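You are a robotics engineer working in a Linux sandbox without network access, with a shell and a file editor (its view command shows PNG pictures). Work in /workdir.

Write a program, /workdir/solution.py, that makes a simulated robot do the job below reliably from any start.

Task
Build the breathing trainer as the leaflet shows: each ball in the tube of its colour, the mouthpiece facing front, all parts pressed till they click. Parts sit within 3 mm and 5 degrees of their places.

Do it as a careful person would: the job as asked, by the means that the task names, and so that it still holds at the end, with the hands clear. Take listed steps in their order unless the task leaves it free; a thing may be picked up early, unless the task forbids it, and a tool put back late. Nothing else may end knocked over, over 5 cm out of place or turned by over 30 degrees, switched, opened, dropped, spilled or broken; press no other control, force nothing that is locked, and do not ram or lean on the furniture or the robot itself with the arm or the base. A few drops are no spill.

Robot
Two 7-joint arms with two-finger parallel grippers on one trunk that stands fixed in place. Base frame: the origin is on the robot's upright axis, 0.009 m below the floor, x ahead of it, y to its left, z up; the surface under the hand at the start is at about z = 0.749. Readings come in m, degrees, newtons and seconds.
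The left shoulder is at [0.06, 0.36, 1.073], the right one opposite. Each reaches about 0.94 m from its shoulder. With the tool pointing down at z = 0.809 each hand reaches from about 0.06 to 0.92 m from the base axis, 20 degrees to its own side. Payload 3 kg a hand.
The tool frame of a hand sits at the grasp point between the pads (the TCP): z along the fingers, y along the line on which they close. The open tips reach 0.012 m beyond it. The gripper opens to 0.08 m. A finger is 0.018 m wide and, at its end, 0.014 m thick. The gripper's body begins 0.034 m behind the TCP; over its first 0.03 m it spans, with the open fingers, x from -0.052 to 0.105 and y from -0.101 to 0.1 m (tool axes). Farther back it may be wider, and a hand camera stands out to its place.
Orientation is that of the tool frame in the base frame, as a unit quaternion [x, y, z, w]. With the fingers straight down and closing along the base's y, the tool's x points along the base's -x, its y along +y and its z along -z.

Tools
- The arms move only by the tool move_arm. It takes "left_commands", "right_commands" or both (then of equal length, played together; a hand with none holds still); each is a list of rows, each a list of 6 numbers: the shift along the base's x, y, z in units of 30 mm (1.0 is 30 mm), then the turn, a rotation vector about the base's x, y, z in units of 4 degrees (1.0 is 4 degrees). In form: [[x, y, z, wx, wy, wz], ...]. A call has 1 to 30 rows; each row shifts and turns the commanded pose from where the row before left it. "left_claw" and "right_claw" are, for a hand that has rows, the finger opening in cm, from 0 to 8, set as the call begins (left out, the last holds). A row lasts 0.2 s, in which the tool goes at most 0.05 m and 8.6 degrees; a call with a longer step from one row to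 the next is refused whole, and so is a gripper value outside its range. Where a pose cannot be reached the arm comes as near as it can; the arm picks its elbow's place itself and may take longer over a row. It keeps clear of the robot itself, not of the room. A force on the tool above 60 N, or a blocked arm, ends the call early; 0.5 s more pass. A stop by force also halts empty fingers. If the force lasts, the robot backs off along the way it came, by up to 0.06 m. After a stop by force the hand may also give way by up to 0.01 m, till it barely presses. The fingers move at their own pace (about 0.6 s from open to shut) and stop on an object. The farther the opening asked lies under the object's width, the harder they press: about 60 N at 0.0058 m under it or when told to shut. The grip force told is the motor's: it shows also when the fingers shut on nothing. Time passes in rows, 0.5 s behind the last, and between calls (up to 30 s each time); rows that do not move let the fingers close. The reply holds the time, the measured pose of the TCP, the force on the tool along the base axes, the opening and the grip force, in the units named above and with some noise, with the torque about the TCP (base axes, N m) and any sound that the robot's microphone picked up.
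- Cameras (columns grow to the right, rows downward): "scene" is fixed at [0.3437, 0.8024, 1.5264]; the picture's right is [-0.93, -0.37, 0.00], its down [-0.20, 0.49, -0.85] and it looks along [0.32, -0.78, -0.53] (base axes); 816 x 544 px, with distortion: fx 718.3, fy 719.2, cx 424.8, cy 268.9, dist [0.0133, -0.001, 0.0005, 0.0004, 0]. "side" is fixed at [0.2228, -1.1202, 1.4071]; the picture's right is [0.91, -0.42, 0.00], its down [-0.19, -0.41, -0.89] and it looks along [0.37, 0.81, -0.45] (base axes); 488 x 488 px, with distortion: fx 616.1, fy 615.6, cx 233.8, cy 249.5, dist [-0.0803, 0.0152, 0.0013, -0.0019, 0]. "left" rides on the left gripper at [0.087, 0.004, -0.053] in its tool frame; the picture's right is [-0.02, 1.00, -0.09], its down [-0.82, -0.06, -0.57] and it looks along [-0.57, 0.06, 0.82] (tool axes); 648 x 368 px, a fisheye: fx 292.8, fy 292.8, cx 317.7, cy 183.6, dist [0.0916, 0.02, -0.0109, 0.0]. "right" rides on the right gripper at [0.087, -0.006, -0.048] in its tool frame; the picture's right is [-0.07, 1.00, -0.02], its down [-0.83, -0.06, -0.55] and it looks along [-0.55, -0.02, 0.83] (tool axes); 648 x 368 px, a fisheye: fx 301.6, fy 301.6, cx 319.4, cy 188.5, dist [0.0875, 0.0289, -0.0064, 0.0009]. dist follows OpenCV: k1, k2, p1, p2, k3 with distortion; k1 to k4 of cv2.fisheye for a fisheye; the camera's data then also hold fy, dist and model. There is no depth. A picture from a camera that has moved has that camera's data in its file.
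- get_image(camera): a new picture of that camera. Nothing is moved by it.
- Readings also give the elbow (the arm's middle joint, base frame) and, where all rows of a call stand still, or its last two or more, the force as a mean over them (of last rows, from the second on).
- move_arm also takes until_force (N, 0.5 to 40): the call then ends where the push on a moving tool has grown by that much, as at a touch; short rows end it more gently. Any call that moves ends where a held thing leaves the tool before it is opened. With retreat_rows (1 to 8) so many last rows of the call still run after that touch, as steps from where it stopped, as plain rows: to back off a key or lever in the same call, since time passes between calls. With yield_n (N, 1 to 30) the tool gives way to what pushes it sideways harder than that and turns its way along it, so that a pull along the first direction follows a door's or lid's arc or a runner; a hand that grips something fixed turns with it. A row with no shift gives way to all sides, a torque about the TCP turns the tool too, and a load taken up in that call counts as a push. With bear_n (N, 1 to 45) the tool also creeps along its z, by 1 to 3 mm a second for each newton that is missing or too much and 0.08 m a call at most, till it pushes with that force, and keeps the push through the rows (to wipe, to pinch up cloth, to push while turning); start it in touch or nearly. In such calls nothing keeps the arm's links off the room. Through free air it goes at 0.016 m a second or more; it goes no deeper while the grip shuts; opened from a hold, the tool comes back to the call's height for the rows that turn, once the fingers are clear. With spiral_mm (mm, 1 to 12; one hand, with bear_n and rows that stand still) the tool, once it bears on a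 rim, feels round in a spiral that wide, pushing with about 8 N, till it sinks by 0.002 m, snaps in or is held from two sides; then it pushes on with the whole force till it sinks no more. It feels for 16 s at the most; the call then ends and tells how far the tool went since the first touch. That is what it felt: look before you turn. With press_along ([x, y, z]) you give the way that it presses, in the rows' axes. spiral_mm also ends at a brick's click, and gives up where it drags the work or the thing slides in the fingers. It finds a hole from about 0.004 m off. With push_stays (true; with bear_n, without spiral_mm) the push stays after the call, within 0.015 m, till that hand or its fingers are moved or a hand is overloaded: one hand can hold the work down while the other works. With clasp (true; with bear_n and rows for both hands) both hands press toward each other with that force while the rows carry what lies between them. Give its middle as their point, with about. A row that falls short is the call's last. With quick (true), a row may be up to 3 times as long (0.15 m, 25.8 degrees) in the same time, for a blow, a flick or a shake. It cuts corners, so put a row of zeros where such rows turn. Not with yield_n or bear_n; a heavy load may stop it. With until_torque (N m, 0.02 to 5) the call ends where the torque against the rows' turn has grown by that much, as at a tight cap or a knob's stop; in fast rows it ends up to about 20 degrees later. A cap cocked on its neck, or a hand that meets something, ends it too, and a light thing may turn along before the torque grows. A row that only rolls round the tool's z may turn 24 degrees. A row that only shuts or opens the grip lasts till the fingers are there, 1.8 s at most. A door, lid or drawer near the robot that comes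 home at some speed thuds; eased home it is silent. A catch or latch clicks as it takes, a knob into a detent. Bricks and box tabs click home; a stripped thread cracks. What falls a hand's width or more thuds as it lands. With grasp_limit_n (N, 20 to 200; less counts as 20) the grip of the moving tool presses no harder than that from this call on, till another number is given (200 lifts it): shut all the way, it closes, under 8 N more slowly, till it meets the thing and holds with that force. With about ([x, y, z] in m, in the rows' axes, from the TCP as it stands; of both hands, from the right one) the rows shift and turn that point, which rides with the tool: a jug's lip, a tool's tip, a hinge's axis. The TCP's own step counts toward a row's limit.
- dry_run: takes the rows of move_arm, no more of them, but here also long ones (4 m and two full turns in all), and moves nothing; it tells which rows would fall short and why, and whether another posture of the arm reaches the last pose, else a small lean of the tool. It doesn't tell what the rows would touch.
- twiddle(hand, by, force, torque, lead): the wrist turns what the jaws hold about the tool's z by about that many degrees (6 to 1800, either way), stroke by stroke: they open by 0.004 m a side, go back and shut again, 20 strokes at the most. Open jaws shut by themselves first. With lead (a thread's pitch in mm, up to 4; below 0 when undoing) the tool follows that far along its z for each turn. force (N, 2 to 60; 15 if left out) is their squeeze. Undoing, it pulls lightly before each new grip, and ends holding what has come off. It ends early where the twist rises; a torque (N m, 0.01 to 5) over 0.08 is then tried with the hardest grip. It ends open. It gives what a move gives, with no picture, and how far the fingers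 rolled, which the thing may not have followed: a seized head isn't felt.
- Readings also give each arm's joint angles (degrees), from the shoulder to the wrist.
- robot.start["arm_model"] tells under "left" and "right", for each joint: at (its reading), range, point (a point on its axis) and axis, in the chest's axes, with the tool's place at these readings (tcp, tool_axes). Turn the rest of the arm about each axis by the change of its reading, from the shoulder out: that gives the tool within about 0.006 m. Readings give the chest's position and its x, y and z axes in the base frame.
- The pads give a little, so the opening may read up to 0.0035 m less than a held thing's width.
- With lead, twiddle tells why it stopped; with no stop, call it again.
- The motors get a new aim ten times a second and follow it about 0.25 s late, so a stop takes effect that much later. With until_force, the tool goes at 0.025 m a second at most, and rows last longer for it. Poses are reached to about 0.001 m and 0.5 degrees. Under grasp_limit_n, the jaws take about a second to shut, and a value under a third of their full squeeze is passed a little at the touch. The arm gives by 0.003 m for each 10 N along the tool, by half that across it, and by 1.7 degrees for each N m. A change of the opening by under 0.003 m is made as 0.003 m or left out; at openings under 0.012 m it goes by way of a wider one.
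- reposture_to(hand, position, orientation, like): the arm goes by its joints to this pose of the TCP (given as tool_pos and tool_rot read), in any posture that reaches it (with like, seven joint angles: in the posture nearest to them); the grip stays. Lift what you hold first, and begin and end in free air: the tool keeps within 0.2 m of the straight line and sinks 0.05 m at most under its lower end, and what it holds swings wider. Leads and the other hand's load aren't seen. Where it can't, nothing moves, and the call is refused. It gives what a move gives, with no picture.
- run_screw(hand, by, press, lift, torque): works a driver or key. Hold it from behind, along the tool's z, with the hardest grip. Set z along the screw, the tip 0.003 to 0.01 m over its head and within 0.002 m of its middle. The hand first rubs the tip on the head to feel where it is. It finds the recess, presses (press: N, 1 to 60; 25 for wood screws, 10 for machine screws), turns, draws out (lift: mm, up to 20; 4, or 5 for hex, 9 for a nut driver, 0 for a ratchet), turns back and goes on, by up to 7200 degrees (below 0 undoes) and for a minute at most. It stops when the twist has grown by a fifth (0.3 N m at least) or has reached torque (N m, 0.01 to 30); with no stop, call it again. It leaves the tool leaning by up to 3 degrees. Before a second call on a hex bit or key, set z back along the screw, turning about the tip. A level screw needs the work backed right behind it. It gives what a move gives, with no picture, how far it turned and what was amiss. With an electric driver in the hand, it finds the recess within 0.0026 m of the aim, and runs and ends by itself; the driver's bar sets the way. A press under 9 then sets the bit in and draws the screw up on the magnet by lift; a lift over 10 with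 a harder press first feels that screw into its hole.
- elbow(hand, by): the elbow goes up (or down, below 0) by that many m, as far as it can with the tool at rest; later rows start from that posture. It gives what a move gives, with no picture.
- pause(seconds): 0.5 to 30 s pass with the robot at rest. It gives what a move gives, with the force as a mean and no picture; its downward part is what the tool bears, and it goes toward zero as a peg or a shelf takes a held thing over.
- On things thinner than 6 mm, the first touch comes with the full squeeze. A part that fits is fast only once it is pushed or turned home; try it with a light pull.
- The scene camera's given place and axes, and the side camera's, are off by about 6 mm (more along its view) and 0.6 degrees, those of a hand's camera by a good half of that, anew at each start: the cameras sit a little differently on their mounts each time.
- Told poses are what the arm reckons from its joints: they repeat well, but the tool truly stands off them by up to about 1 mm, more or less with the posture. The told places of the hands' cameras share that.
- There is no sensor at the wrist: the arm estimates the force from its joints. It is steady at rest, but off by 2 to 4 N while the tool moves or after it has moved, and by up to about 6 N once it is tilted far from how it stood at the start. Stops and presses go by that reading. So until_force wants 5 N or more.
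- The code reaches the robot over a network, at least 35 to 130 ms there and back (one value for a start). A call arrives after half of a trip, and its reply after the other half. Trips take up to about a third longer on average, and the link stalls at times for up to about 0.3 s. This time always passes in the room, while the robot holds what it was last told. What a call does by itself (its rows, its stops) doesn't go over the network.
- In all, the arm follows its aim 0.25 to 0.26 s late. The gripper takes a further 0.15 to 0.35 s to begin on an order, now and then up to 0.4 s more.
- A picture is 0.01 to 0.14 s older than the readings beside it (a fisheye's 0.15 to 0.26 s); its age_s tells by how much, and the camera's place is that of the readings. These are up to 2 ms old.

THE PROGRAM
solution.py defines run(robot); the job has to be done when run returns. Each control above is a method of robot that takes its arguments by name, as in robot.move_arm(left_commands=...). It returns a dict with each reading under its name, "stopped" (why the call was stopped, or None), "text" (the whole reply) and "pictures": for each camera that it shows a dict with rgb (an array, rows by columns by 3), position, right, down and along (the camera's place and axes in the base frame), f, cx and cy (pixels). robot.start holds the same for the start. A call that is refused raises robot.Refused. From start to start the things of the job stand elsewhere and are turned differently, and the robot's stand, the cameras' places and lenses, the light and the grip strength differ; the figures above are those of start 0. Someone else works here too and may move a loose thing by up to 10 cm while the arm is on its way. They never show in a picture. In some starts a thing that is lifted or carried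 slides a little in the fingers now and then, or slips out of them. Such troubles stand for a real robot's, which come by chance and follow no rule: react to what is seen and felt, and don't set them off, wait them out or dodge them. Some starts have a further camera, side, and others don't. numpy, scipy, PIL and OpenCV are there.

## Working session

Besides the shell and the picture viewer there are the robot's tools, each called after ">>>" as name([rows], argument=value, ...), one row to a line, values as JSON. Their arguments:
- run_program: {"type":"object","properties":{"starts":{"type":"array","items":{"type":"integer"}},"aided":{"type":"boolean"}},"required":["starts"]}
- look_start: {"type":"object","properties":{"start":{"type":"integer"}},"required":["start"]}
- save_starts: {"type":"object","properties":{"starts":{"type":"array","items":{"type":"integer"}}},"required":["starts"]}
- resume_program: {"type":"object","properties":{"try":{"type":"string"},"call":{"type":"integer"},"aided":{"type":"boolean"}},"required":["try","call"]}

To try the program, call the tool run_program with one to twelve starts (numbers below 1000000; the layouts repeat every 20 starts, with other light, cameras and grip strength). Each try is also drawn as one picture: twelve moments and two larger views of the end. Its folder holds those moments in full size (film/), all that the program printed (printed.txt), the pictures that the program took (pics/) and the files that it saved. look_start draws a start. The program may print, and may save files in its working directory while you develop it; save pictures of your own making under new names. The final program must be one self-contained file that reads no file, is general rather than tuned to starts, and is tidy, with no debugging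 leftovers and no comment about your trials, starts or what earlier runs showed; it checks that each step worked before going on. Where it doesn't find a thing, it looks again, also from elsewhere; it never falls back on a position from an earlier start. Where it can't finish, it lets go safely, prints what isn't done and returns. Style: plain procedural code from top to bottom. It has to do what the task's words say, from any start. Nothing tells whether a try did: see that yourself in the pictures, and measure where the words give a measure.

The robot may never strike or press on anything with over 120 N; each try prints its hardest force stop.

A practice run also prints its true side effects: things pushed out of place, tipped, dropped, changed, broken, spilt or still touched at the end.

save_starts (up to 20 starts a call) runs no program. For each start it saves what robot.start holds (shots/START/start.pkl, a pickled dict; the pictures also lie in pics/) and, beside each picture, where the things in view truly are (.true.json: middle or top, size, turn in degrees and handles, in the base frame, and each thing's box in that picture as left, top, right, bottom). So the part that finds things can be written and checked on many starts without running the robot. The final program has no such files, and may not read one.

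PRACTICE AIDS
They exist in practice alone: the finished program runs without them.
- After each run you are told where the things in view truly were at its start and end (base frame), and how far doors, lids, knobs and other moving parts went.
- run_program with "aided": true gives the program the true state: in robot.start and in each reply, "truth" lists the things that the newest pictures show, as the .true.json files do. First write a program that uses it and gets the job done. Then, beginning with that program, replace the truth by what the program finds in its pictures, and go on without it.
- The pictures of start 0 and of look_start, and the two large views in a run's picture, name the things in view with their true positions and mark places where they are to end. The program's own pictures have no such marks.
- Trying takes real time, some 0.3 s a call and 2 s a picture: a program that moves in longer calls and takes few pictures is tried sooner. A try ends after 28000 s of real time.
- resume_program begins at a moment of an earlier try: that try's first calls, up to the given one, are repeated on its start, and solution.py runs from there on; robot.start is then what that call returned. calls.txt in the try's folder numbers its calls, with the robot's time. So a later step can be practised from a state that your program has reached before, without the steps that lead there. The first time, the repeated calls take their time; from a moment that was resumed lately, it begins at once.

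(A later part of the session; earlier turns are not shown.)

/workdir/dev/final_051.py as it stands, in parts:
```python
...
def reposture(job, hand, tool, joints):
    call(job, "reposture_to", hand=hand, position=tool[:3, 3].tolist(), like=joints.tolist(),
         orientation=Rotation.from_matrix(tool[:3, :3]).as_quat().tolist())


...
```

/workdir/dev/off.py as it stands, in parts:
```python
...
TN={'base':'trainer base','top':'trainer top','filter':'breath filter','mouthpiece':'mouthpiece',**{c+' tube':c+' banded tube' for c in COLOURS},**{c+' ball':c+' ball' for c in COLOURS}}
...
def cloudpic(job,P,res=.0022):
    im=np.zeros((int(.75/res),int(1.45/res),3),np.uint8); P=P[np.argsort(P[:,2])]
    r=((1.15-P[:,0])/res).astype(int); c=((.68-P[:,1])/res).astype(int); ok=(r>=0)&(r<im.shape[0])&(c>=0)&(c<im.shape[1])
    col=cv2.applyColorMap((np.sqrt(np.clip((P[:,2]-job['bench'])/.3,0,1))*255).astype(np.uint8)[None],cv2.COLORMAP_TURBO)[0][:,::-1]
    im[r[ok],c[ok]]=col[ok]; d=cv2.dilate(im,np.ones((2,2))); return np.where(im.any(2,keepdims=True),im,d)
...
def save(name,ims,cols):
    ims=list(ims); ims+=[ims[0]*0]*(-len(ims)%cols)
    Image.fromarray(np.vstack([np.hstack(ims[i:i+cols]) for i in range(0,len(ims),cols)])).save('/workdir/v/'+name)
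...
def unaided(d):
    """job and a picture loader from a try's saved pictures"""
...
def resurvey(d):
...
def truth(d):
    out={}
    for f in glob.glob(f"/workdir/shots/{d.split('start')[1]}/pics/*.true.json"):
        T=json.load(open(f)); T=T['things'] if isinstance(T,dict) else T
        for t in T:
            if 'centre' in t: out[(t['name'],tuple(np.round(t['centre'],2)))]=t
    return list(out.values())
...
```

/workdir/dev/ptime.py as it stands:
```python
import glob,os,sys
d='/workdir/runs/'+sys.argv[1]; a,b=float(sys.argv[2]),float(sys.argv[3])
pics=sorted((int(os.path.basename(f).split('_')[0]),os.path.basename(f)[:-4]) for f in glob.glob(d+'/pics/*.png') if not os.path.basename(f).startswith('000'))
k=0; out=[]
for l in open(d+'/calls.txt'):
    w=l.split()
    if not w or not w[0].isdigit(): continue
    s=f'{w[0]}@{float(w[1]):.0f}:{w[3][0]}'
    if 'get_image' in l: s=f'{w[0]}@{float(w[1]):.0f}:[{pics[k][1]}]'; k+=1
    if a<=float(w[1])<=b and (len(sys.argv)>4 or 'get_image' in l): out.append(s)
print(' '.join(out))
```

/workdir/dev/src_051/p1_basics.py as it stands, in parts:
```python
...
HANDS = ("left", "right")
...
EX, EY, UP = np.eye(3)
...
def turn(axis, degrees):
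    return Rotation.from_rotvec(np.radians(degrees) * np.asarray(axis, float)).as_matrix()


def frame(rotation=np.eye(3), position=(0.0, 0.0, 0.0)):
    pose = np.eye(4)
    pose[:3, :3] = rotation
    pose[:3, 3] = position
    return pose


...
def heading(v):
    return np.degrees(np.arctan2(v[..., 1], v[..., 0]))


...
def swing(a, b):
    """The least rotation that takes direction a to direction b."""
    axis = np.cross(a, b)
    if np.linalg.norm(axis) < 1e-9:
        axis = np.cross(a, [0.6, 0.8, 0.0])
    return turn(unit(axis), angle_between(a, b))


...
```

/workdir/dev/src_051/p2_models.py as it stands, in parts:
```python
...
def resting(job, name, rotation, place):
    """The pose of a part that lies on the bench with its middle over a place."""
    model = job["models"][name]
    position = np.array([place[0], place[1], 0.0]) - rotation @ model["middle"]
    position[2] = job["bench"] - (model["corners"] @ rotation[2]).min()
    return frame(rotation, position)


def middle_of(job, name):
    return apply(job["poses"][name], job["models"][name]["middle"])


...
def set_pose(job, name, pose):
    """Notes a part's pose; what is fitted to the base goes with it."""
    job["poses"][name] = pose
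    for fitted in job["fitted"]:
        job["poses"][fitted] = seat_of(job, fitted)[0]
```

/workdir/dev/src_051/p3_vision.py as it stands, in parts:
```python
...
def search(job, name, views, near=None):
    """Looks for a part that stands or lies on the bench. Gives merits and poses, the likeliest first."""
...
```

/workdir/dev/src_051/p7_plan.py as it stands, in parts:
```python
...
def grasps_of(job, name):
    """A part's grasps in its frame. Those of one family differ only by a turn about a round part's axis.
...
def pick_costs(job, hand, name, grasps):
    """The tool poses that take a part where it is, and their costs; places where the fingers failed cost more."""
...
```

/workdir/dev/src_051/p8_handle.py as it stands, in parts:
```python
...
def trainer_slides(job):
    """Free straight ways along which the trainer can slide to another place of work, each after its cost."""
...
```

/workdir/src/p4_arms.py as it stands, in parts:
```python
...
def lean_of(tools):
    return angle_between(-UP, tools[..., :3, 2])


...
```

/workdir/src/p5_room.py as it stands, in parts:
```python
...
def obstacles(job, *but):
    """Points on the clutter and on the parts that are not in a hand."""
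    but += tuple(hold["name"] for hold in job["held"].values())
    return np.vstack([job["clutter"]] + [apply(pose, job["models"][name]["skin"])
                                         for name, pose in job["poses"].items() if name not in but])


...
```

>>> run_program(starts=[70,71,72,73,74,75,76,77,78,79])

```text
start 70: the program ran to its end; ended at 1140 s after 671 calls; force stops 0; side effects: none; picture: runs/051_start70/film.png
truly, at the start (base frame, m): trainer base middle [0.775, -0.081, 0.797], turned 162.0 degrees; red ball middle [0.78, -0.304, 0.759], turned -60.0 degrees; yellow ball middle [0.771, -0.236, 0.762], turned 36.0 degrees; green ball middle [0.787, -0.351, 0.759], turned 175.0 degrees; red banded tube middle [0.679, 0.058, 0.792], turned -77.0 degrees; yellow banded tube middle [0.867, 0.09, 0.755], turned 35.0 degrees; green banded tube middle [0.771, 0.128, 0.792], turned -83.0 degrees; trainer top middle [0.639, -0.091, 0.749], turned -94.0 degrees; breath filter middle [0.598, -0.26, 0.764], turned 100.0 degrees; mouthpiece middle [0.655, -0.329, 0.753], turned -116.0 degrees; white dust cap middle [0.647, 0.259, 0.749], turned -112.0 degrees; blue eye cup middle [0.664, 0.346, 0.762], turned -72.0 degrees; blue dust cap middle [0.748, 0.252, 0.749], turned -77.0 degrees; ball holder middle [0.78, -0.304, 0.746], turned -82.0 degrees; grooved post middle [0.865, 0.323, 0.834], turned -102.0 degrees; white eye cup middle [0.784, 0.393, 0.762], turned -46.0 degrees
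truly, at the end (base frame, m): trainer base middle [0.7, -0.061, 0.797], turned -90.0 degrees; red ball middle [0.78, -0.304, 0.759], turned -60.0 degrees; yellow ball middle [0.771, -0.236, 0.762], turned 36.0 degrees; green ball middle [0.787, -0.351, 0.759], turned 175.0 degrees; red banded tube middle [0.679, 0.058, 0.792], turned -77.0 degrees; yellow banded tube middle [0.871, 0.025, 0.755], turned -34.0 degrees; green banded tube middle [0.695, 0.165, 0.792], turned -174.0 degrees; trainer top middle [0.708, -0.424, 0.749], turned -90.0 degrees; breath filter middle [0.598, -0.26, 0.764], turned 100.0 degrees; mouthpiece middle [0.655, -0.329, 0.753], turned -116.0 degrees; burn gel box middle [0.582, -0.579, 0.755], turned -137.0 degrees; cold pack box middle [0.696, -0.585, 0.76], turned -95.0 degrees; brown carton left bottom flap middle [0.608, -0.702, 0.749], turned to 0.0 degrees (shut 90.0, open 0.0); brown carton front bottom flap middle [0.582, -0.726, 0.742], turned to 0.0 degrees (shut 90.0, open 0.0); brown carton left wall middle [0.672, -0.758, 0.749], turned to 2.0 degrees (shut 90.0, open 0.0); brown carton back bottom flap middle [0.484, -0.839, 0.751], turned to 0.0 degrees (shut 90.0, open 0.0)
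truly, parts that move: brown carton left bottom flap turns from 90 (shut) to 0 (open) degrees: 0 at the start, 0 to 0 on the way, 0 at the end; brown carton front bottom flap turns from 90 (shut) to 0 (open) degrees: 0 at the start, 0 to 0 on the way, 0 at the end; brown carton left wall turns from 90 (shut) to 0 (open) degrees: 2 at the start, 2 to 2 on the way, 2 at the end; brown carton back bottom flap turns from 90 (shut) to 0 (open) degrees: 0 at the start, 0 to 0 on the way, 0 at the end
Setback: the yellow tube is no longer where it was.
Setback: there is no way to get at the yellow tube.
Setback: there is no way to get at the yellow tube.
Setback: there is no way to get at the yellow tube.
Setback: there is no way to get at the yellow tube.
Setback: there is no way to get at the yellow tube.
Setback: there is no way to get at the yellow tube.
Setback: there is no way to get at the yellow tube.
Setback: there is no way to get at the yellow tube.
Not done: yellow tube, red tube, green tube, yellow ball, red ball, green ball, top, filter, mouthpiece.

start 71: the program ran to its end; ended at 1463 s after 948 calls; force stops 0; side effects: none; picture: runs/051_start71/film.png
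truly, at the start (base frame, m): trainer base middle [0.763, -0.127, 0.798], turned -42.0 degrees; red ball middle [0.755, -0.393, 0.76], turned -126.0 degrees; yellow ball middle [0.614, -0.294, 0.751], turned 116.0 degrees; green ball middle [0.757, -0.348, 0.76], turned -116.0 degrees; red banded tube middle [0.852, 0.195, 0.793], turned -90.0 degrees; yellow banded tube middle [0.817, 0.081, 0.755], turned -19.0 degrees; green banded tube middle [0.634, 0.046, 0.755], turned 111.0 degrees; trainer top middle [0.606, -0.147, 0.749], turned 138.0 degrees; breath filter middle [0.586, -0.294, 0.764], turned 147.0 degrees; mouthpiece middle [0.655, -0.25, 0.766], turned -146.0 degrees; white dust cap middle [0.563, 0.276, 0.748], turned -89.0 degrees; grooved post middle [0.783, 0.375, 0.83], turned -55.0 degrees; blue dust cap middle [0.716, 0.289, 0.748], turned -63.0 degrees; grooved post middle [0.824, 0.317, 0.83], turned -55.0 degrees; burn gel box middle [0.614, -0.553, 0.757], turned -79.0 degrees; blue eye cup middle [0.624, 0.409, 0.759], turned -69.0 degrees
truly, at the end (base frame, m): trainer base middle [0.688, 0.033, 0.798], turned -89.0 degrees; red ball middle [0.701, 0.075, 0.761], turned -16.0 degrees; yellow ball middle [0.701, 0.032, 0.761], turned 31.0 degrees; green ball middle [0.701, -0.01, 0.761], turned -126.0 degrees; red banded tube middle [0.701, 0.076, 0.803], turned 151.0 degrees; yellow banded tube middle [0.702, 0.033, 0.803], turned 0.0 degrees; green banded tube middle [0.702, -0.01, 0.803], turned -50.0 degrees; trainer top middle [0.712, 0.033, 0.856], turned -89.0 degrees; breath filter middle [0.652, 0.032, 0.788], turned 97.0 degrees; mouthpiece middle [0.643, 0.033, 0.824], turned -91.0 degrees; top sign middle [0.614,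 0.588, 0.763], turned -85.0 degrees; burn gel box middle [0.614, -0.553, 0.757], turned -79.0 degrees; eye pad box middle [0.621, 0.723, 0.771], turned -95.0 degrees; brown carton left bottom flap middle [0.62, -0.754, 0.749], turned to 0.0 degrees (shut 90.0, open 0.0); eye pad box middle [0.594, 0.803, 0.771], turned -79.0 degrees; blue eye cup middle [0.624, 0.409, 0.759], turned -69.0 degrees
truly, parts that move: brown carton left bottom flap turns from 90 (shut) to 0 (open) degrees: 0 at the start, 0 to 0 on the way, 0 at the end; brown carton front bottom flap turns from 90 (shut) to 0 (open) degrees: 0 at the start, 0 to 0 on the way, 0 at the end; brown carton left wall turns from 90 (shut) to 0 (open) degrees: 2 at the start, 2 to 2 on the way, 2 at the end
The breathing trainer is built.

start 72: the program ran to its end; ended at 1335 s after 849 calls; force stops 0; side effects: none; picture: runs/051_start72/film.png
truly, at the start (base frame, m): trainer base middle [0.854, 0.12, 0.795], turned 8.0 degrees; red ball middle [0.784, -0.325, 0.764], turned 22.0 degrees; yellow ball middle [0.818, -0.226, 0.761], turned -102.0 degrees; green ball middle [0.808, -0.271, 0.761], turned -102.0 degrees; red banded tube middle [0.721, 0.149, 0.755], turned 71.0 degrees; yellow banded tube middle [0.821, -0.106, 0.79], turned -65.0 degrees; green banded tube middle [0.695, -0.144, 0.755], turned -155.0 degrees; trainer top middle [0.603, 0.132, 0.75], turned 50.0 degrees; breath filter middle [0.692, -0.238, 0.764], turned 39.0 degrees; mouthpiece middle [0.631, -0.339, 0.765], turned -71.0 degrees; white dust cap middle [0.583, 0.25, 0.749], turned -80.0 degrees; blue eye cup middle [0.571, 0.345, 0.761], turned -78.0 degrees; blue dust cap middle [0.681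, 0.273, 0.749], turned -128.0 degrees; white eye cup middle [0.651, 0.383, 0.761], turned -56.0 degrees; grooved post middle [0.759, 0.35, 0.829], turned -111.0 degrees; ball holder middle [0.808, -0.271, 0.748], turned -102.0 degrees
truly, at the end (base frame, m): trainer base middle [0.673, -0.017, 0.795], turned -76.0 degrees; red ball middle [0.676, 0.024, 0.761], turned -35.0 degrees; yellow ball middle [0.685, -0.015, 0.761], turned -44.0 degrees; green ball middle [0.694, -0.054, 0.761], turned -85.0 degrees; red banded tube middle [0.676, 0.024, 0.8], turned -76.0 degrees; yellow banded tube middle [0.685, -0.014, 0.8], turned 69.0 degrees; green banded tube middle [0.695, -0.053, 0.8], turned -67.0 degrees; trainer top middle [0.694, -0.012, 0.849], turned -76.0 degrees; breath filter middle [0.64, -0.025, 0.786], turned 152.0 degrees; mouthpiece middle [0.633, -0.027, 0.819], turned -75.0 degrees; top sign middle [0.593, 0.549, 0.766], turned -60.0 degrees; burn gel box middle [0.589, -0.577, 0.759], turned -69.0 degrees; eye pad box middle [0.637, 0.708, 0.772], turned -96.0 degrees; eye pad box middle [0.613, 0.788, 0.772], turned -80.0 degrees; cold pack box middle [0.753, -0.544, 0.759], turned -133.0 degrees; brown carton left bottom flap middle [0.698, -0.738, 0.75], turned to 0.0 degrees (shut 90.0, open 0.0)
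truly, parts that move: brown carton left bottom flap turns from 90 (shut) to 0 (open) degrees: 0 at the start, 0 to 0 on the way, 0 at the end; brown carton front bottom flap turns from 90 (shut) to 0 (open) degrees: 0 at the start, 0 to 0 on the way, 0 at the end
Setback: it found no way there; nothing moved.
The breathing trainer is built.

start 73: the program ran to its end; ended at 1312 s after 816 calls; force stops 0; side effects: none; picture: runs/051_start73/film.png
truly, at the start (base frame, m): trainer base middle [0.726, 0.086, 0.801], turned -72.0 degrees; red ball middle [0.782, -0.09, 0.761], turned 19.0 degrees; yellow ball middle [0.81, -0.177, 0.761], turned -93.0 degrees; green ball middle [0.796, -0.133, 0.761], turned -44.0 degrees; red banded tube middle [0.812, 0.371, 0.757], turned 94.0 degrees; yellow banded tube middle [0.732, 0.326, 0.796], turned -66.0 degrees; green banded tube middle [0.833, 0.197, 0.757], turned 112.0 degrees; trainer top middle [0.639, -0.039, 0.751], turned 117.0 degrees; breath filter middle [0.712, -0.222, 0.766], turned -53.0 degrees; mouthpiece middle [0.883, -0.029, 0.768], turned -88.0 degrees; burn gel box middle [0.727, -0.339, 0.758], turned -109.0 degrees; ball holder middle [0.796, -0.133, 0.748], turned -72.0 degrees; cold pack box middle [0.86, -0.33, 0.799], turned -12.0 degrees; blue dust cap middle [0.633, 0.434, 0.749], turned -136.0 degrees; white dust cap middle [0.531, 0.503, 0.749], turned -49.0 degrees
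truly, at the end (base frame, m): trainer base middle [0.69, 0.151, 0.801], turned -72.0 degrees; red ball middle [0.69, 0.198, 0.763], turned -37.0 degrees; yellow ball middle [0.704, 0.156, 0.763], turned -36.0 degrees; green ball middle [0.717, 0.114, 0.763], turned 0.0 degrees; red banded tube middle [0.69, 0.197, 0.806], turned 89.0 degrees; yellow banded tube middle [0.704, 0.155, 0.806], turned 143.0 degrees; green banded tube middle [0.718, 0.113, 0.806], turned 60.0 degrees; trainer top middle [0.713, 0.158, 0.861], turned -72.0 degrees; breath filter middle [0.655, 0.139, 0.791], turned -14.0 degrees; mouthpiece middle [0.647, 0.136, 0.828], turned -71.0 degrees; grooved post middle [0.73, 0.575, 0.833], turned -137.0 degrees; blue eye cup middle [0.589, 0.564, 0.761], turned -33.0 degrees; white eye cup middle [0.605, 0.665, 0.761], turned -115.0 degrees; grooved post middle [0.783, 0.624, 0.833], turned -137.0 degrees; white dust cap middle [0.531, 0.503, 0.749], turned -49.0 degrees; top sign middle [0.533, 0.761, 0.764], turned -77.0 degrees
truly, parts that move: brown carton right bottom flap turns from 90 (shut) to 0 (open) degrees: -0 at the start, -0 to -0 on the way, -0 at the end; brown carton back bottom flap turns from 90 (shut) to 0 (open) degrees: 0 at the start, 0 to 0 on the way, 0 at the end; brown carton back wall turns from 90 (shut) to 0 (open) degrees: 178 at the start, 178 to 178 on the way, 178 at the end; brown carton front bottom flap turns from 90 (shut) to 0 (open) degrees: 0 at the start, 0 to 0 on the way, 0 at the end; brown carton left bottom flap turns from 90 (shut) to 0 (open) degrees: 0 at the start, 0 to 0 on the way, 0 at the end
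The breathing trainer is built.

start 74: the program ran to its end; ended at 1489 s after 929 calls; force stops 0; side effects: none; picture: runs/051_start74/film.png
truly, at the start (base frame, m): trainer base middle [0.773, -0.114, 0.796], turned 78.0 degrees; red ball middle [0.673, -0.499, 0.745], turned 110.0 degrees; yellow ball middle [0.771, -0.28, 0.754], turned 125.0 degrees; green ball middle [0.751, -0.322, 0.754], turned -133.0 degrees; red banded tube middle [0.826, 0.171, 0.791], turned -93.0 degrees; yellow banded tube middle [0.789, 0.042, 0.75], turned -145.0 degrees; green banded tube middle [0.765, 0.144, 0.791], turned -102.0 degrees; trainer top middle [0.62, 0.029, 0.744], turned 142.0 degrees; breath filter middle [0.623, -0.127, 0.76], turned -85.0 degrees; mouthpiece middle [0.597, -0.289, 0.748], turned 143.0 degrees; blue dust cap middle [0.695, 0.285, 0.742], turned -123.0 degrees; white dust cap middle [0.62, 0.352, 0.742], turned -85.0 degrees; grooved post middle [0.836, 0.342, 0.826], turned -150.0 degrees; blue eye cup middle [0.665, 0.438, 0.754], turned -56.0 degrees; ball holder middle [0.751, -0.322, 0.74], turned -117.0 degrees; white eye cup middle [0.738, 0.422, 0.754], turned -128.0 degrees
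truly, at the end (base frame, m): trainer base middle [0.685, 0.012, 0.796], turned -90.0 degrees; red ball middle [0.701, 0.059, 0.756], turned 109.0 degrees; yellow ball middle [0.701, 0.012, 0.756], turned 120.0 degrees; green ball middle [0.699, -0.034, 0.756], turned 158.0 degrees; red banded tube middle [0.7, 0.058, 0.801], turned -4.0 degrees; yellow banded tube middle [0.7, 0.012, 0.801], turned 5.0 degrees; green banded tube middle [0.7, -0.034, 0.801], turned 6.0 degrees; trainer top middle [0.711, 0.012, 0.859], turned -90.0 degrees; breath filter middle [0.647, 0.012, 0.786], turned -115.0 degrees; mouthpiece middle [0.637, 0.012, 0.824], turned -90.0 degrees; burn gel box middle [0.562, -0.532, 0.751], turned -101.0 degrees; cold pack box middle [0.703, -0.578, 0.76], turned -87.0 degrees; top sign middle [0.724, 0.551, 0.759], turned -68.0 degrees; brown carton left bottom flap middle [0.609, -0.762, 0.742], turned to 0.0 degrees (shut 90.0, open 0.0); blue eye cup middle [0.665, 0.438, 0.754], turned -56.0 degrees; eye pad box middle [0.72, 0.741, 0.767], turned -101.0 degrees
truly, parts that move: brown carton left bottom flap turns from 90 (shut) to 0 (open) degrees: 0 at the start, 0 to 0 on the way, 0 at the end; brown carton front bottom flap turns from 90 (shut) to 0 (open) degrees: 0 at the start, 0 to 0 on the way, 0 at the end; brown carton left wall turns from 90 (shut) to 0 (open) degrees: 2 at the start, 2 to 2 on the way, 2 at the end
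The breathing trainer is built.

start 75: the program ran to its end; ended at 1403 s after 870 calls; force stops 0; side effects: none; picture: runs/051_start75/film.png
truly, at the start (base frame, m): trainer base middle [0.831, -0.033, 0.795], turned 99.0 degrees; red ball middle [0.78, -0.195, 0.757], turned 110.0 degrees; yellow ball middle [0.747, -0.144, 0.76], turned 46.0 degrees; green ball middle [0.801, -0.236, 0.757], turned 137.0 degrees; red banded tube middle [0.811, 0.15, 0.751], turned 74.0 degrees; yellow banded tube middle [0.602, 0.1, 0.751], turned 80.0 degrees; green banded tube middle [0.737, 0.124, 0.79], turned -118.0 degrees; trainer top middle [0.7, 0.231, 0.745], turned 99.0 degrees; breath filter middle [0.651, -0.149, 0.761], turned -166.0 degrees; mouthpiece middle [0.648, -0.291, 0.763], turned -50.0 degrees; white dust cap middle [0.567, 0.308, 0.744], turned -69.0 degrees; blue dust cap middle [0.61, 0.391, 0.744], turned -87.0 degrees; grooved post middle [0.741, 0.415, 0.829], turned -51.0 degrees; grooved post middle [0.788, 0.358, 0.829], turned -51.0 degrees; blue eye cup middle [0.577, 0.467, 0.755], turned -65.0 degrees; ball holder middle [0.78, -0.195, 0.742], turned -63.0 degrees
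truly, at the end (base frame, m): trainer base middle [0.691, -0.013, 0.795], turned -90.0 degrees; red ball middle [0.705, 0.03, 0.757], turned 71.0 degrees; yellow ball middle [0.705, -0.014, 0.757], turned -143.0 degrees; green ball middle [0.705, -0.058, 0.757], turned -146.0 degrees; red banded tube middle [0.705, 0.031, 0.801], turned -80.0 degrees; yellow banded tube middle [0.705, -0.013, 0.801], turned 1.0 degrees; green banded tube middle [0.705, -0.058, 0.801], turned -128.0 degrees; trainer top middle [0.715, -0.013, 0.856], turned -89.0 degrees; breath filter middle [0.654, -0.014, 0.786], turned 94.0 degrees; mouthpiece middle [0.645, -0.014, 0.823], turned -89.0 degrees; blue eye cup middle [0.577, 0.467, 0.755], turned -65.0 degrees; burn gel box middle [0.642, -0.47, 0.751], turned -112.0 degrees; grooved post middle [0.741, 0.415, 0.829], turned -51.0 degrees; brown carton left bottom flap middle [0.699, -0.683, 0.744], turned to 0.0 degrees (shut 90.0, open 0.0); brown carton front bottom flap middle [0.688, -0.716, 0.738], turned to 0.0 degrees (shut 90.0, open 0.0); cold pack box middle [0.756, -0.534, 0.754], turned -90.0 degrees
truly, parts that move: brown carton left bottom flap turns from 90 (shut) to 0 (open) degrees: 0 at the start, 0 to 0 on the way, 0 at the end; brown carton front bottom flap turns from 90 (shut) to 0 (open) degrees: 0 at the start, 0 to 0 on the way, 0 at the end; brown carton left wall turns from 90 (shut) to 0 (open) degrees: 2 at the start, 2 to 2 on the way, 2 at the end
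The breathing trainer is built.

start 76: the program ran to its end; ended at 1462 s after 950 calls; force stops 1, the hardest at 60 N; side effects: none; picture: runs/051_start76/film.png
truly, at the start (base frame, m): trainer base middle [0.654, -0.092, 0.804], turned 170.0 degrees; red ball middle [0.852, -0.266, 0.754], turned -4.0 degrees; yellow ball middle [0.746, -0.188, 0.754], turned 91.0 degrees; green ball middle [0.708, -0.305, 0.764], turned -100.0 degrees; red banded tube middle [0.615, 0.103, 0.798], turned -65.0 degrees; yellow banded tube middle [0.812, 0.021, 0.758], turned -96.0 degrees; green banded tube middle [0.755, 0.21, 0.798], turned -77.0 degrees; trainer top middle [0.919, 0.171, 0.752], turned -103.0 degrees; breath filter middle [0.557, -0.257, 0.768], turned -111.0 degrees; mouthpiece middle [0.66, -0.279, 0.756], turned 6.0 degrees; ball holder middle [0.708, -0.305, 0.749], turned -103.0 degrees; burn gel box middle [0.546, -0.48, 0.758], turned -100.0 degrees; white dust cap middle [0.667, 0.301, 0.75], turned -67.0 degrees; blue eye cup middle [0.731, 0.375, 0.761], turned -97.0 degrees; blue dust cap middle [0.784, 0.293, 0.75], turned -96.0 degrees; cold pack box middle [0.625, -0.582, 0.761], turned -119.0 degrees
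truly, at the end (base frame, m): trainer base middle [0.685, -0.03, 0.804], turned -91.0 degrees; red ball middle [0.701, 0.016, 0.764], turned -34.0 degrees; yellow ball middle [0.7, -0.03, 0.764], turned 91.0 degrees; green ball middle [0.7, -0.075, 0.764], turned 100.0 degrees; red banded tube middle [0.701, 0.016, 0.809], turned -136.0 degrees; yellow banded tube middle [0.7, -0.03, 0.809], turned -129.0 degrees; green banded tube middle [0.699, -0.075, 0.809], turned 134.0 degrees; trainer top middle [0.711, -0.03, 0.865], turned -91.0 degrees; breath filter middle [0.647, -0.029, 0.794], turned -22.0 degrees; mouthpiece middle [0.638, -0.029, 0.831], turned -90.0 degrees; cold pack box middle [0.625, -0.582, 0.761], turned -119.0 degrees; burn gel box middle [0.546, -0.48, 0.758], turned -100.0 degrees; brown carton left wall middle [0.522, -0.718, 0.751], turned to 2.0 degrees (shut 90.0, open 0.0); brown carton left top flap middle [0.607, -0.721, 0.751], turned to 0.0 degrees (shut 90.0, open 0.0); foil blanket box middle [0.732, -0.621, 0.769], turned -108.0 degrees; brown carton left bottom flap middle [0.438, -0.716, 0.751], turned to 0.0 degrees (shut 90.0, open 0.0)
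truly, parts that move: brown carton left wall turns from 90 (shut) to 0 (open) degrees: 2 at the start, 2 to 2 on the way, 2 at the end; brown carton left top flap turns from 90 (shut) to 0 (open) degrees: 0 at the start, 0 to 0 on the way, 0 at the end; brown carton left bottom flap turns from 90 (shut) to 0 (open) degrees: 0 at the start, 0 to 0 on the way, 0 at the end; brown carton front top flap turns from 90 (shut) to 0 (open) degrees: 0 at the start, 0 to 0 on the way, 0 at the end
The breathing trainer is built.

start 77: the program ran to its end; ended at 1159 s after 770 calls; force stops 0; side effects: none; picture: runs/051_start77/film.png
truly, at the start (base frame, m): trainer base middle [0.713, -0.136, 0.792], turned -112.0 degrees; red ball middle [0.764, -0.377, 0.753], turned 13.0 degrees; yellow ball middle [0.694, -0.314, 0.753], turned -132.0 degrees; green ball middle [0.703, -0.339, 0.756], turned -9.0 degrees; red banded tube middle [0.805, 0.026, 0.787], turned -136.0 degrees; yellow banded tube middle [0.764, 0.1, 0.787], turned -108.0 degrees; green banded tube middle [0.709, 0.016, 0.748], turned -37.0 degrees; trainer top middle [0.509, -0.386, 0.742], turned -80.0 degrees; breath filter middle [0.617, -0.4, 0.758], turned -173.0 degrees; mouthpiece middle [0.57, 0.038, 0.759], turned -121.0 degrees; grooved post middle [0.819, 0.23, 0.825], turned -63.0 degrees; blue dust cap middle [0.663, 0.247, 0.742], turned -46.0 degrees; grooved post middle [0.786, 0.296, 0.825], turned -63.0 degrees; white dust cap middle [0.589, 0.261, 0.742], turned -64.0 degrees; burn gel box middle [0.534, -0.629, 0.748], turned -130.0 degrees; blue eye cup middle [0.688, 0.349, 0.755], turned -72.0 degrees
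truly, at the end (base frame, m): trainer base middle [0.655, -0.108, 0.792], turned -89.0 degrees; red ball middle [0.67, -0.063, 0.754], turned -126.0 degrees; yellow ball middle [0.671, -0.107, 0.754], turned 110.0 degrees; green ball middle [0.672, -0.151, 0.754], turned 133.0 degrees; red banded tube middle [0.669, -0.063, 0.797], turned -174.0 degrees; yellow banded tube middle [0.67, -0.108, 0.797], turned 63.0 degrees; green banded tube middle [0.671, -0.152, 0.797], turned -79.0 degrees; trainer top middle [0.68, -0.108, 0.853], turned -89.0 degrees; breath filter middle [0.618, -0.109, 0.782], turned -112.0 degrees; mouthpiece middle [0.61, -0.109, 0.819], turned -89.0 degrees; top sign middle [0.631, 0.611, 0.756], turned -111.0 degrees; burn gel box middle [0.534, -0.629, 0.748], turned -130.0 degrees; cold pack box middle [0.645, -0.615, 0.75], turned -100.0 degrees; eye pad box middle [0.695, 0.697, 0.763], turned -102.0 degrees; white eye cup middle [0.658, 0.423, 0.755], turned -138.0 degrees; eye pad box middle [0.679, 0.779, 0.763], turned -86.0 degrees
truly, parts that move: brown carton left bottom flap turns from 90 (shut) to 0 (open) degrees: 0 at the start, 0 to 0 on the way, 0 at the end; brown carton left wall turns from 90 (shut) to 0 (open) degrees: 2 at the start, 2 to 2 on the way, 2 at the end
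The breathing trainer is built.

start 78: the program ran to its end; ended at 1508 s after 922 calls; force stops 0; side effects: none; picture: runs/051_start78/film.png
truly, at the start (base frame, m): trainer base middle [0.628, 0.032, 0.786], turned 86.0 degrees; red ball middle [0.874, -0.332, 0.741], turned 4.0 degrees; yellow ball middle [0.777, -0.173, 0.751], turned 178.0 degrees; green ball middle [0.798, -0.199, 0.753], turned 99.0 degrees; red banded tube middle [0.706, 0.24, 0.781], turned -97.0 degrees; yellow banded tube middle [0.803, 0.016, 0.745], turned -3.0 degrees; green banded tube middle [0.742, 0.11, 0.781], turned -126.0 degrees; trainer top middle [0.796, 0.153, 0.739], turned 150.0 degrees; breath filter middle [0.658, -0.17, 0.754], turned 149.0 degrees; mouthpiece middle [0.712, -0.371, 0.743], turned -77.0 degrees; white dust cap middle [0.564, 0.371, 0.738], turned -67.0 degrees; blue eye cup middle [0.647, 0.418, 0.75], turned -78.0 degrees; blue dust cap middle [0.692, 0.326, 0.738], turned -64.0 degrees; grooved post middle [0.818, 0.343, 0.824], turned -88.0 degrees; white eye cup middle [0.649, 0.519, 0.75], turned -32.0 degrees; grooved post middle [0.816, 0.417, 0.824], turned -88.0 degrees
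truly, at the end (base frame, m): trainer base middle [0.692, -0.017, 0.786], turned -90.0 degrees; red ball middle [0.707, 0.025, 0.75], turned 5.0 degrees; yellow ball middle [0.707, -0.017, 0.75], turned 49.0 degrees; green ball middle [0.707, -0.059, 0.75], turned 152.0 degrees; red banded tube middle [0.706, 0.025, 0.791], turned 143.0 degrees; yellow banded tube middle [0.706, -0.017, 0.791], turned 172.0 degrees; green banded tube middle [0.706, -0.059, 0.791], turned 124.0 degrees; trainer top middle [0.716, -0.017, 0.843], turned -89.0 degrees; breath filter middle [0.658, -0.017, 0.777], turned 71.0 degrees; mouthpiece middle [0.649, -0.018, 0.812], turned -89.0 degrees; top sign middle [0.588, 0.595, 0.753], turned -98.0 degrees; white eye cup middle [0.649, 0.519, 0.75], turned -32.0 degrees; burn gel box middle [0.644, -0.509, 0.745], turned -104.0 degrees; eye pad box middle [0.6, 0.783, 0.759], turned -92.0 degrees; blue eye cup middle [0.647, 0.418, 0.75], turned -78.0 degrees; cold pack box middle [0.748, -0.525, 0.748], turned -89.0 degrees
truly, parts that move: brown carton left bottom flap turns from 90 (shut) to 0 (open) degrees: 0 at the start, 0 to 0 on the way, 0 at the end; brown carton front bottom flap turns from 90 (shut) to 0 (open) degrees: 0 at the start, 0 to 0 on the way, 0 at the end; brown carton left wall turns from 90 (shut) to 0 (open) degrees: 2 at the start, 2 to 2 on the way, 2 at the end
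The breathing trainer is built.

start 79: the program ran to its end; ended at 1303 s after 857 calls; force stops 0; side effects: none; picture: runs/051_start79/film.png
truly, at the start (base frame, m): trainer base middle [0.788, -0.05, 0.794], turned -39.0 degrees; red ball middle [0.752, -0.236, 0.756], turned -116.0 degrees; yellow ball middle [0.749, -0.277, 0.756], turned -148.0 degrees; green ball middle [0.755, -0.194, 0.756], turned -149.0 degrees; red banded tube middle [0.554, 0.108, 0.789], turned -75.0 degrees; yellow banded tube middle [0.793, 0.102, 0.789], turned -58.0 degrees; green banded tube middle [0.673, 0.113, 0.75], turned -40.0 degrees; trainer top middle [0.6, -0.099, 0.744], turned 176.0 degrees; breath filter middle [0.602, -0.017, 0.76], turned 179.0 degrees; mouthpiece middle [0.662, -0.281, 0.748], turned -36.0 degrees; blue dust cap middle [0.605, 0.293, 0.743], turned -54.0 degrees; white dust cap middle [0.526, 0.301, 0.743], turned -131.0 degrees; grooved post middle [0.739, 0.414, 0.828], turned -135.0 degrees; white eye cup middle [0.633, 0.459, 0.755], turned -88.0 degrees; blue eye cup middle [0.524, 0.462, 0.755], turned -116.0 degrees; grooved post middle [0.791, 0.466, 0.828], turned -135.0 degrees
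truly, at the end (base frame, m): trainer base middle [0.702, -0.046, 0.794], turned -88.0 degrees; red ball middle [0.715, -0.002, 0.756], turned -75.0 degrees; yellow ball middle [0.716, -0.045, 0.756], turned -156.0 degrees; green ball middle [0.718, -0.09, 0.756], turned 73.0 degrees; red banded tube middle [0.715, -0.001, 0.799], turned -103.0 degrees; yellow banded tube middle [0.716, -0.045, 0.799], turned -67.0 degrees; green banded tube middle [0.718, -0.089, 0.799], turned -98.0 degrees; trainer top middle [0.726, -0.045, 0.854], turned -88.0 degrees; breath filter middle [0.665, -0.047, 0.784], turned -129.0 degrees; mouthpiece middle [0.656, -0.047, 0.821], turned -89.0 degrees; top sign middle [0.53, 0.588, 0.757], turned -73.0 degrees; burn gel box middle [0.634, -0.521, 0.752], turned -103.0 degrees; eye pad box middle [0.536, 0.754, 0.765], turned -90.0 degrees; blue eye cup middle [0.524, 0.462, 0.755], turned -116.0 degrees; white eye cup middle [0.633, 0.459, 0.755], turned -88.0 degrees; grooved post middle [0.739, 0.414, 0.828], turned -135.0 degrees
truly, parts that move: brown carton left bottom flap turns from 90 (shut) to 0 (open) degrees: 0 at the start, 0 to 0 on the way, 0 at the end; brown carton left wall turns from 90 (shut) to 0 (open) degrees: 2 at the start, 2 to 2 on the way, 2 at the end; brown carton front bottom flap turns from 90 (shut) to 0 (open) degrees: 0 at the start, 0 to 0 on the way, 0 at the end
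The breathing trainer is built.
```

View /workdir/runs/051_start70/film.png

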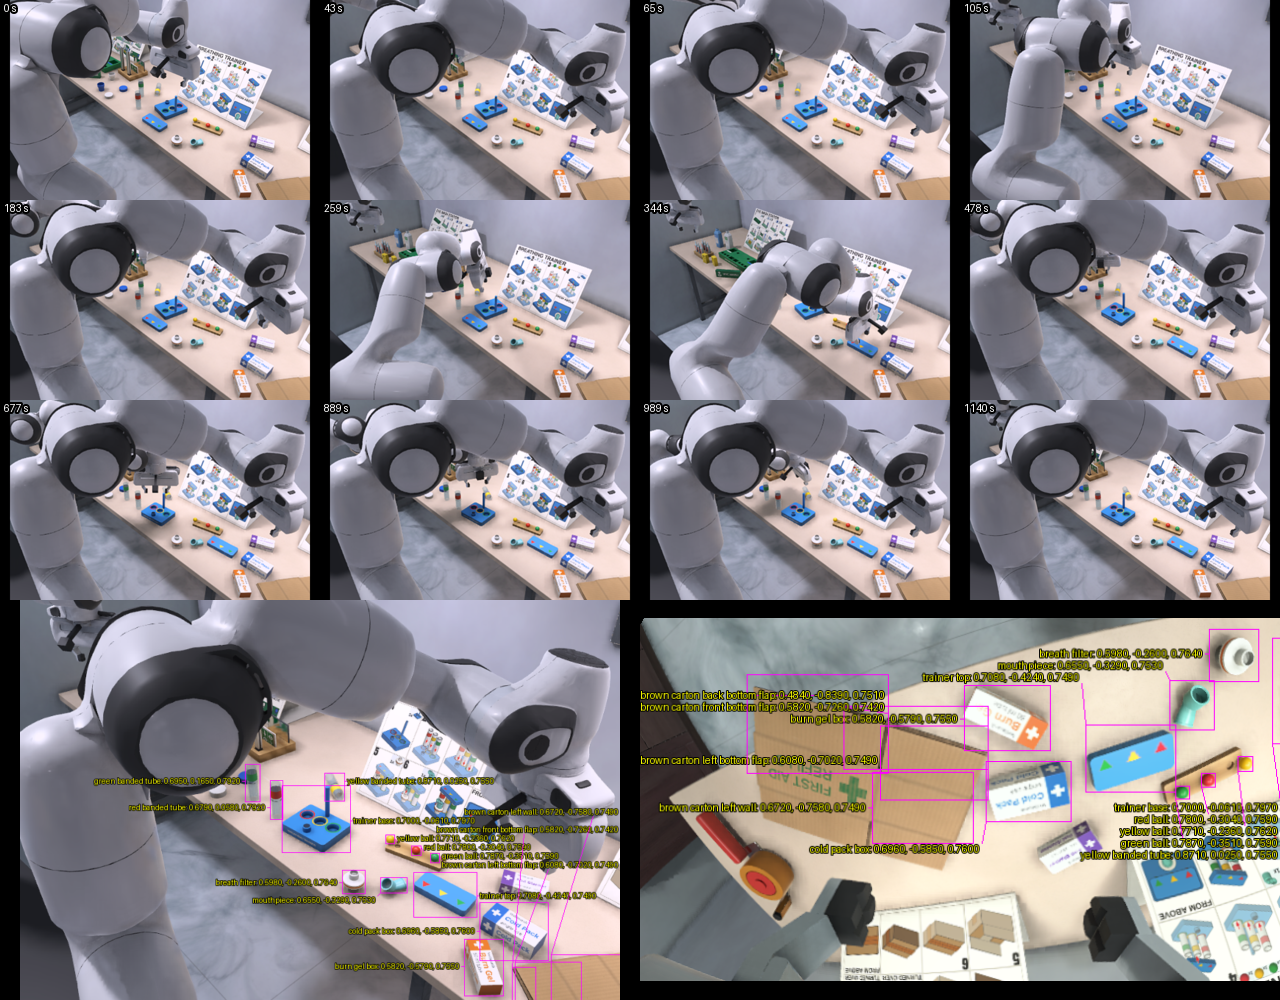

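```bash
cd /workdir
python3 dev/ptime.py 051_start70 380 760 | cut -c1-1500
```

```text
253@387:[287_right] 263@403:[297_right] 268@410:[303_right] 277@431:[313_left] 282@440:[318_left] 287@448:[323_left] 292@456:[329_left] 297@463:[334_left] 302@472:[339_left] 308@484:[346_left] 315@494:[353_left] 320@501:[358_left] 333@521:[372_left] 338@529:[377_left] 344@555:[384_left] 356@578:[396_left] 361@587:[402_left] 367@598:[408_left] 372@606:[413_left] 377@611:[419_left] 382@619:[424_left] 387@630:[429_left] 392@638:[434_left] 397@645:[440_left] 402@653:[445_left] 414@679:[458_left] 419@687:[463_left] 424@697:[468_left] 429@705:[473_left] 434@712:[478_left] 439@720:[484_left] 451@746:[496_left] 456@754:[501_left]
```

```bash
cd /workdir; cat > dev/s70.py <<'EOF'
exec(open('/workdir/dev/off.py').read())
d='051_start70'
job,groups,close=resurvey(d); B=job['bench']
_,fs,load0=unaided(d)
def load(n):
    f=[f for f in fs if int(os.path.basename(f).split('_')[0])==n][0]; return load0(f)
set_pose(job,'base',frame(turn(UP,-90),(0.7,-0.061,B)))
set_pose(job,'green tube',resting(job,'green tube',np.eye(3),(0.695,0.165)))
set_pose(job,'top',resting(job,'top',turn(UP,-90),(0.708,-0.424)))
n='yellow tube'; m,p=search(job,n,[load(468),load(473)],np.array([.87,.03,B]))[0]; set_pose(job,n,p)
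EOF
cat > dev/t16.py <<'EOF'
exec(open('/workdir/dev/s70.py').read())
print(m,middle_of(job,n),p[:3,2],'edge',job['edge'][:3,3],heading(job['edge'][:3,0]))
g=grasps_of(job,n)
def acc(j): 
    out=[]
    for h in HANDS:
        t,c=pick_costs(j,h,n,g); out.append((h,round(c.min(),1),int(np.isfinite(c).sum()),round(lean_of(t[c.argmin()]))))
    return out
print('as is',acc(job))
print('no base',acc(dict(job,poses={k:v for k,v in job['poses'].items() if k!='base'})))
print('alone',acc(dict(job,poses={n:p})))
print('no clutter',acc(dict(job,poses={n:p},clutter=np.zeros((1,3)))))
print([(round(c,1),(job['poses']['base'][:3,3]+w)[:2]) for c,w in trainer_slides(job)])
Image.fromarray(cloudpic(job,obstacles(job))).save('v/a.png')
EOF
python3 dev/t16.py
```

```text
0.847699090634782 [0.871 0.024 0.757] [-0.555 -0.832 -0.001] edge [0.566 0.    0.743] -5.5
as is [('left', inf, 0, 10), ('right', inf, 0, 10)]
no base [('left', inf, 0, 10), ('right', inf, 0, 10)]
alone [('left', inf, 0, 10), ('right', inf, 0, 10)]
no clutter [('left', inf, 0, 10), ('right', inf, 0, 10)]
[(7.7, array([ 0.66, -0.15])), (5.2, array([ 0.69, -0.15])), (3.5, array([ 0.69, -0.1 ])), (2.7, array([ 0.69, -0.05])), (3.7, array([ 0.72, -0.1 ])), (2.8, array([ 0.72, -0.05]))]
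```

View /workdir/v/a.png

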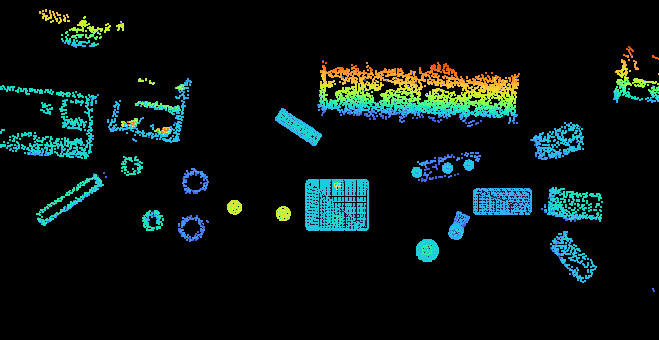

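```bash
cd /workdir && cat > dev/t16.py <<'EOF'
exec(open('/workdir/dev/s70.py').read())
def ok(name,pose,g):
    j=dict(job,poses={name:pose},clutter=np.zeros((1,3)))
    return min(pick_costs(j,h,name,g)[1].min() for h in HANDS)
g=grasps_of(job,n); c=middle_of(job,n)
for skew in range(-45,46,15):
    q=frame(position=c)@frame(turn(UP,skew))@frame(position=-c)@p
    j=dict(job,poses=dict(job['poses'],**{n:q}))
    print(skew,round(ok(n,q,g),1),[round(pick_costs(j,h,n,g)[1].min(),1) for h in HANDS])
for name in ('yellow tube','filter','mouthpiece','red ball','top'):
    g=grasps_of(job,name)
    for rest in job['models'][name]['rests'][:4]:
        out=[]
        for yaw in ([0] if job['models'][name]['round'] and abs(rest[2])>.97 else range(0,181,30)):
            lo,hi=.75,1.0
            for _ in range(5):
                x=(lo+hi)/2
                if np.isfinite(ok(name,resting(job,name,turn(UP,yaw)@swing(rest,UP),(x,0.0)),g)): lo=x
                else: hi=x
            out.append(round(lo,3))
        print(name,rest.round(2),out,flush=True)
EOF
timeout 570 python3 dev/t16.py; cat > dev/t17.py <<'EOF'
exec(open('/workdir/dev/off.py').read())
R={}
for s in range(20,40):
    for t in truth(f'x_start{s}'):
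        if t['name'] in TN.values():
            c=t['centre']; k=t['name'].split()[-1]+(' lying' if t.get('tilt',0)>20 and 'ball' not in t['name'] else '')
            R.setdefault(k,[]).append(round(min(np.hypot(c[0]-.06,c[1]-y) for y in(.36,-.36)),3))
for k,v in R.items(): print(k,len(v),sorted(v)[-7:])
EOF
python3 dev/t17.py
```

```text
-45 0.5 [1.9, inf]
-30 0.6 [2.9, inf]
-15 2.1 [inf, inf]
0 inf [inf, inf]
15 inf [inf, inf]
30 inf [inf, inf]
45 inf [inf, inf]
yellow tube [0. 0. 1.] [0.898]
yellow tube [1. 0. 0.] [0.898, 0.906, 0.859, 0.844, 0.844, 0.891, 0.883]
yellow tube [-0. -0. -1.] [0.891]
filter [0. 0. 1.] [0.883]
filter [0.9  0.   0.44] [0.898, 0.898, 0.891, 0.867, 0.867, 0.883, 0.875]
filter [ 0.8  0.  -0.6] [0.875, 0.883, 0.867, 0.875, 0.883, 0.898, 0.891]
filter [-0. -0. -1.] [0.883]
mouthpiece [0. 0. 1.] [0.875, 0.875, 0.883, 0.883, 0.883, 0.875, 0.875]
mouthpiece [ 0.   -0.62 -0.79] [0.867, 0.859, 0.883, 0.875, 0.883, 0.859, 0.867]
mouthpiece [-0.42 -0.56 -0.71] [0.891, 0.867, 0.867, 0.859, 0.859, 0.852, 0.852]
mouthpiece [ 0.42 -0.56 -0.71] [0.852, 0.852, 0.859, 0.859, 0.867, 0.867, 0.891]
red ball [0. 0. 1.] [0.867]
top [0. 0. 1.] [0.906, 0.914, 0.859, 0.82, 0.859, 0.914, 0.906]
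top [-0. -0. -1.] [0.82, 0.844, 0.852, 0.852, 0.844, 0.82, 0.82]
base 19 [0.771, 0.776, 0.791, 0.801, 0.818, 0.829, 0.837]
ball 57 [0.783, 0.795, 0.798, 0.799, 0.808, 0.814, 0.818]
tube 28 [0.802, 0.805, 0.809, 0.816, 0.817, 0.838, 0.871]
tube lying 29 [0.795, 0.796, 0.807, 0.819, 0.825, 0.844, 0.851]
top 19 [0.662, 0.729, 0.765, 0.771, 0.842, 0.88, 0.882]
filter 19 [0.628, 0.641, 0.644, 0.666, 0.695, 0.718, 0.865]
mouthpiece lying 10 [0.602, 0.608, 0.616, 0.62, 0.653, 0.665, 0.683]
mouthpiece 9 [0.571, 0.592, 0.603, 0.605, 0.609, 0.767, 0.887]
```

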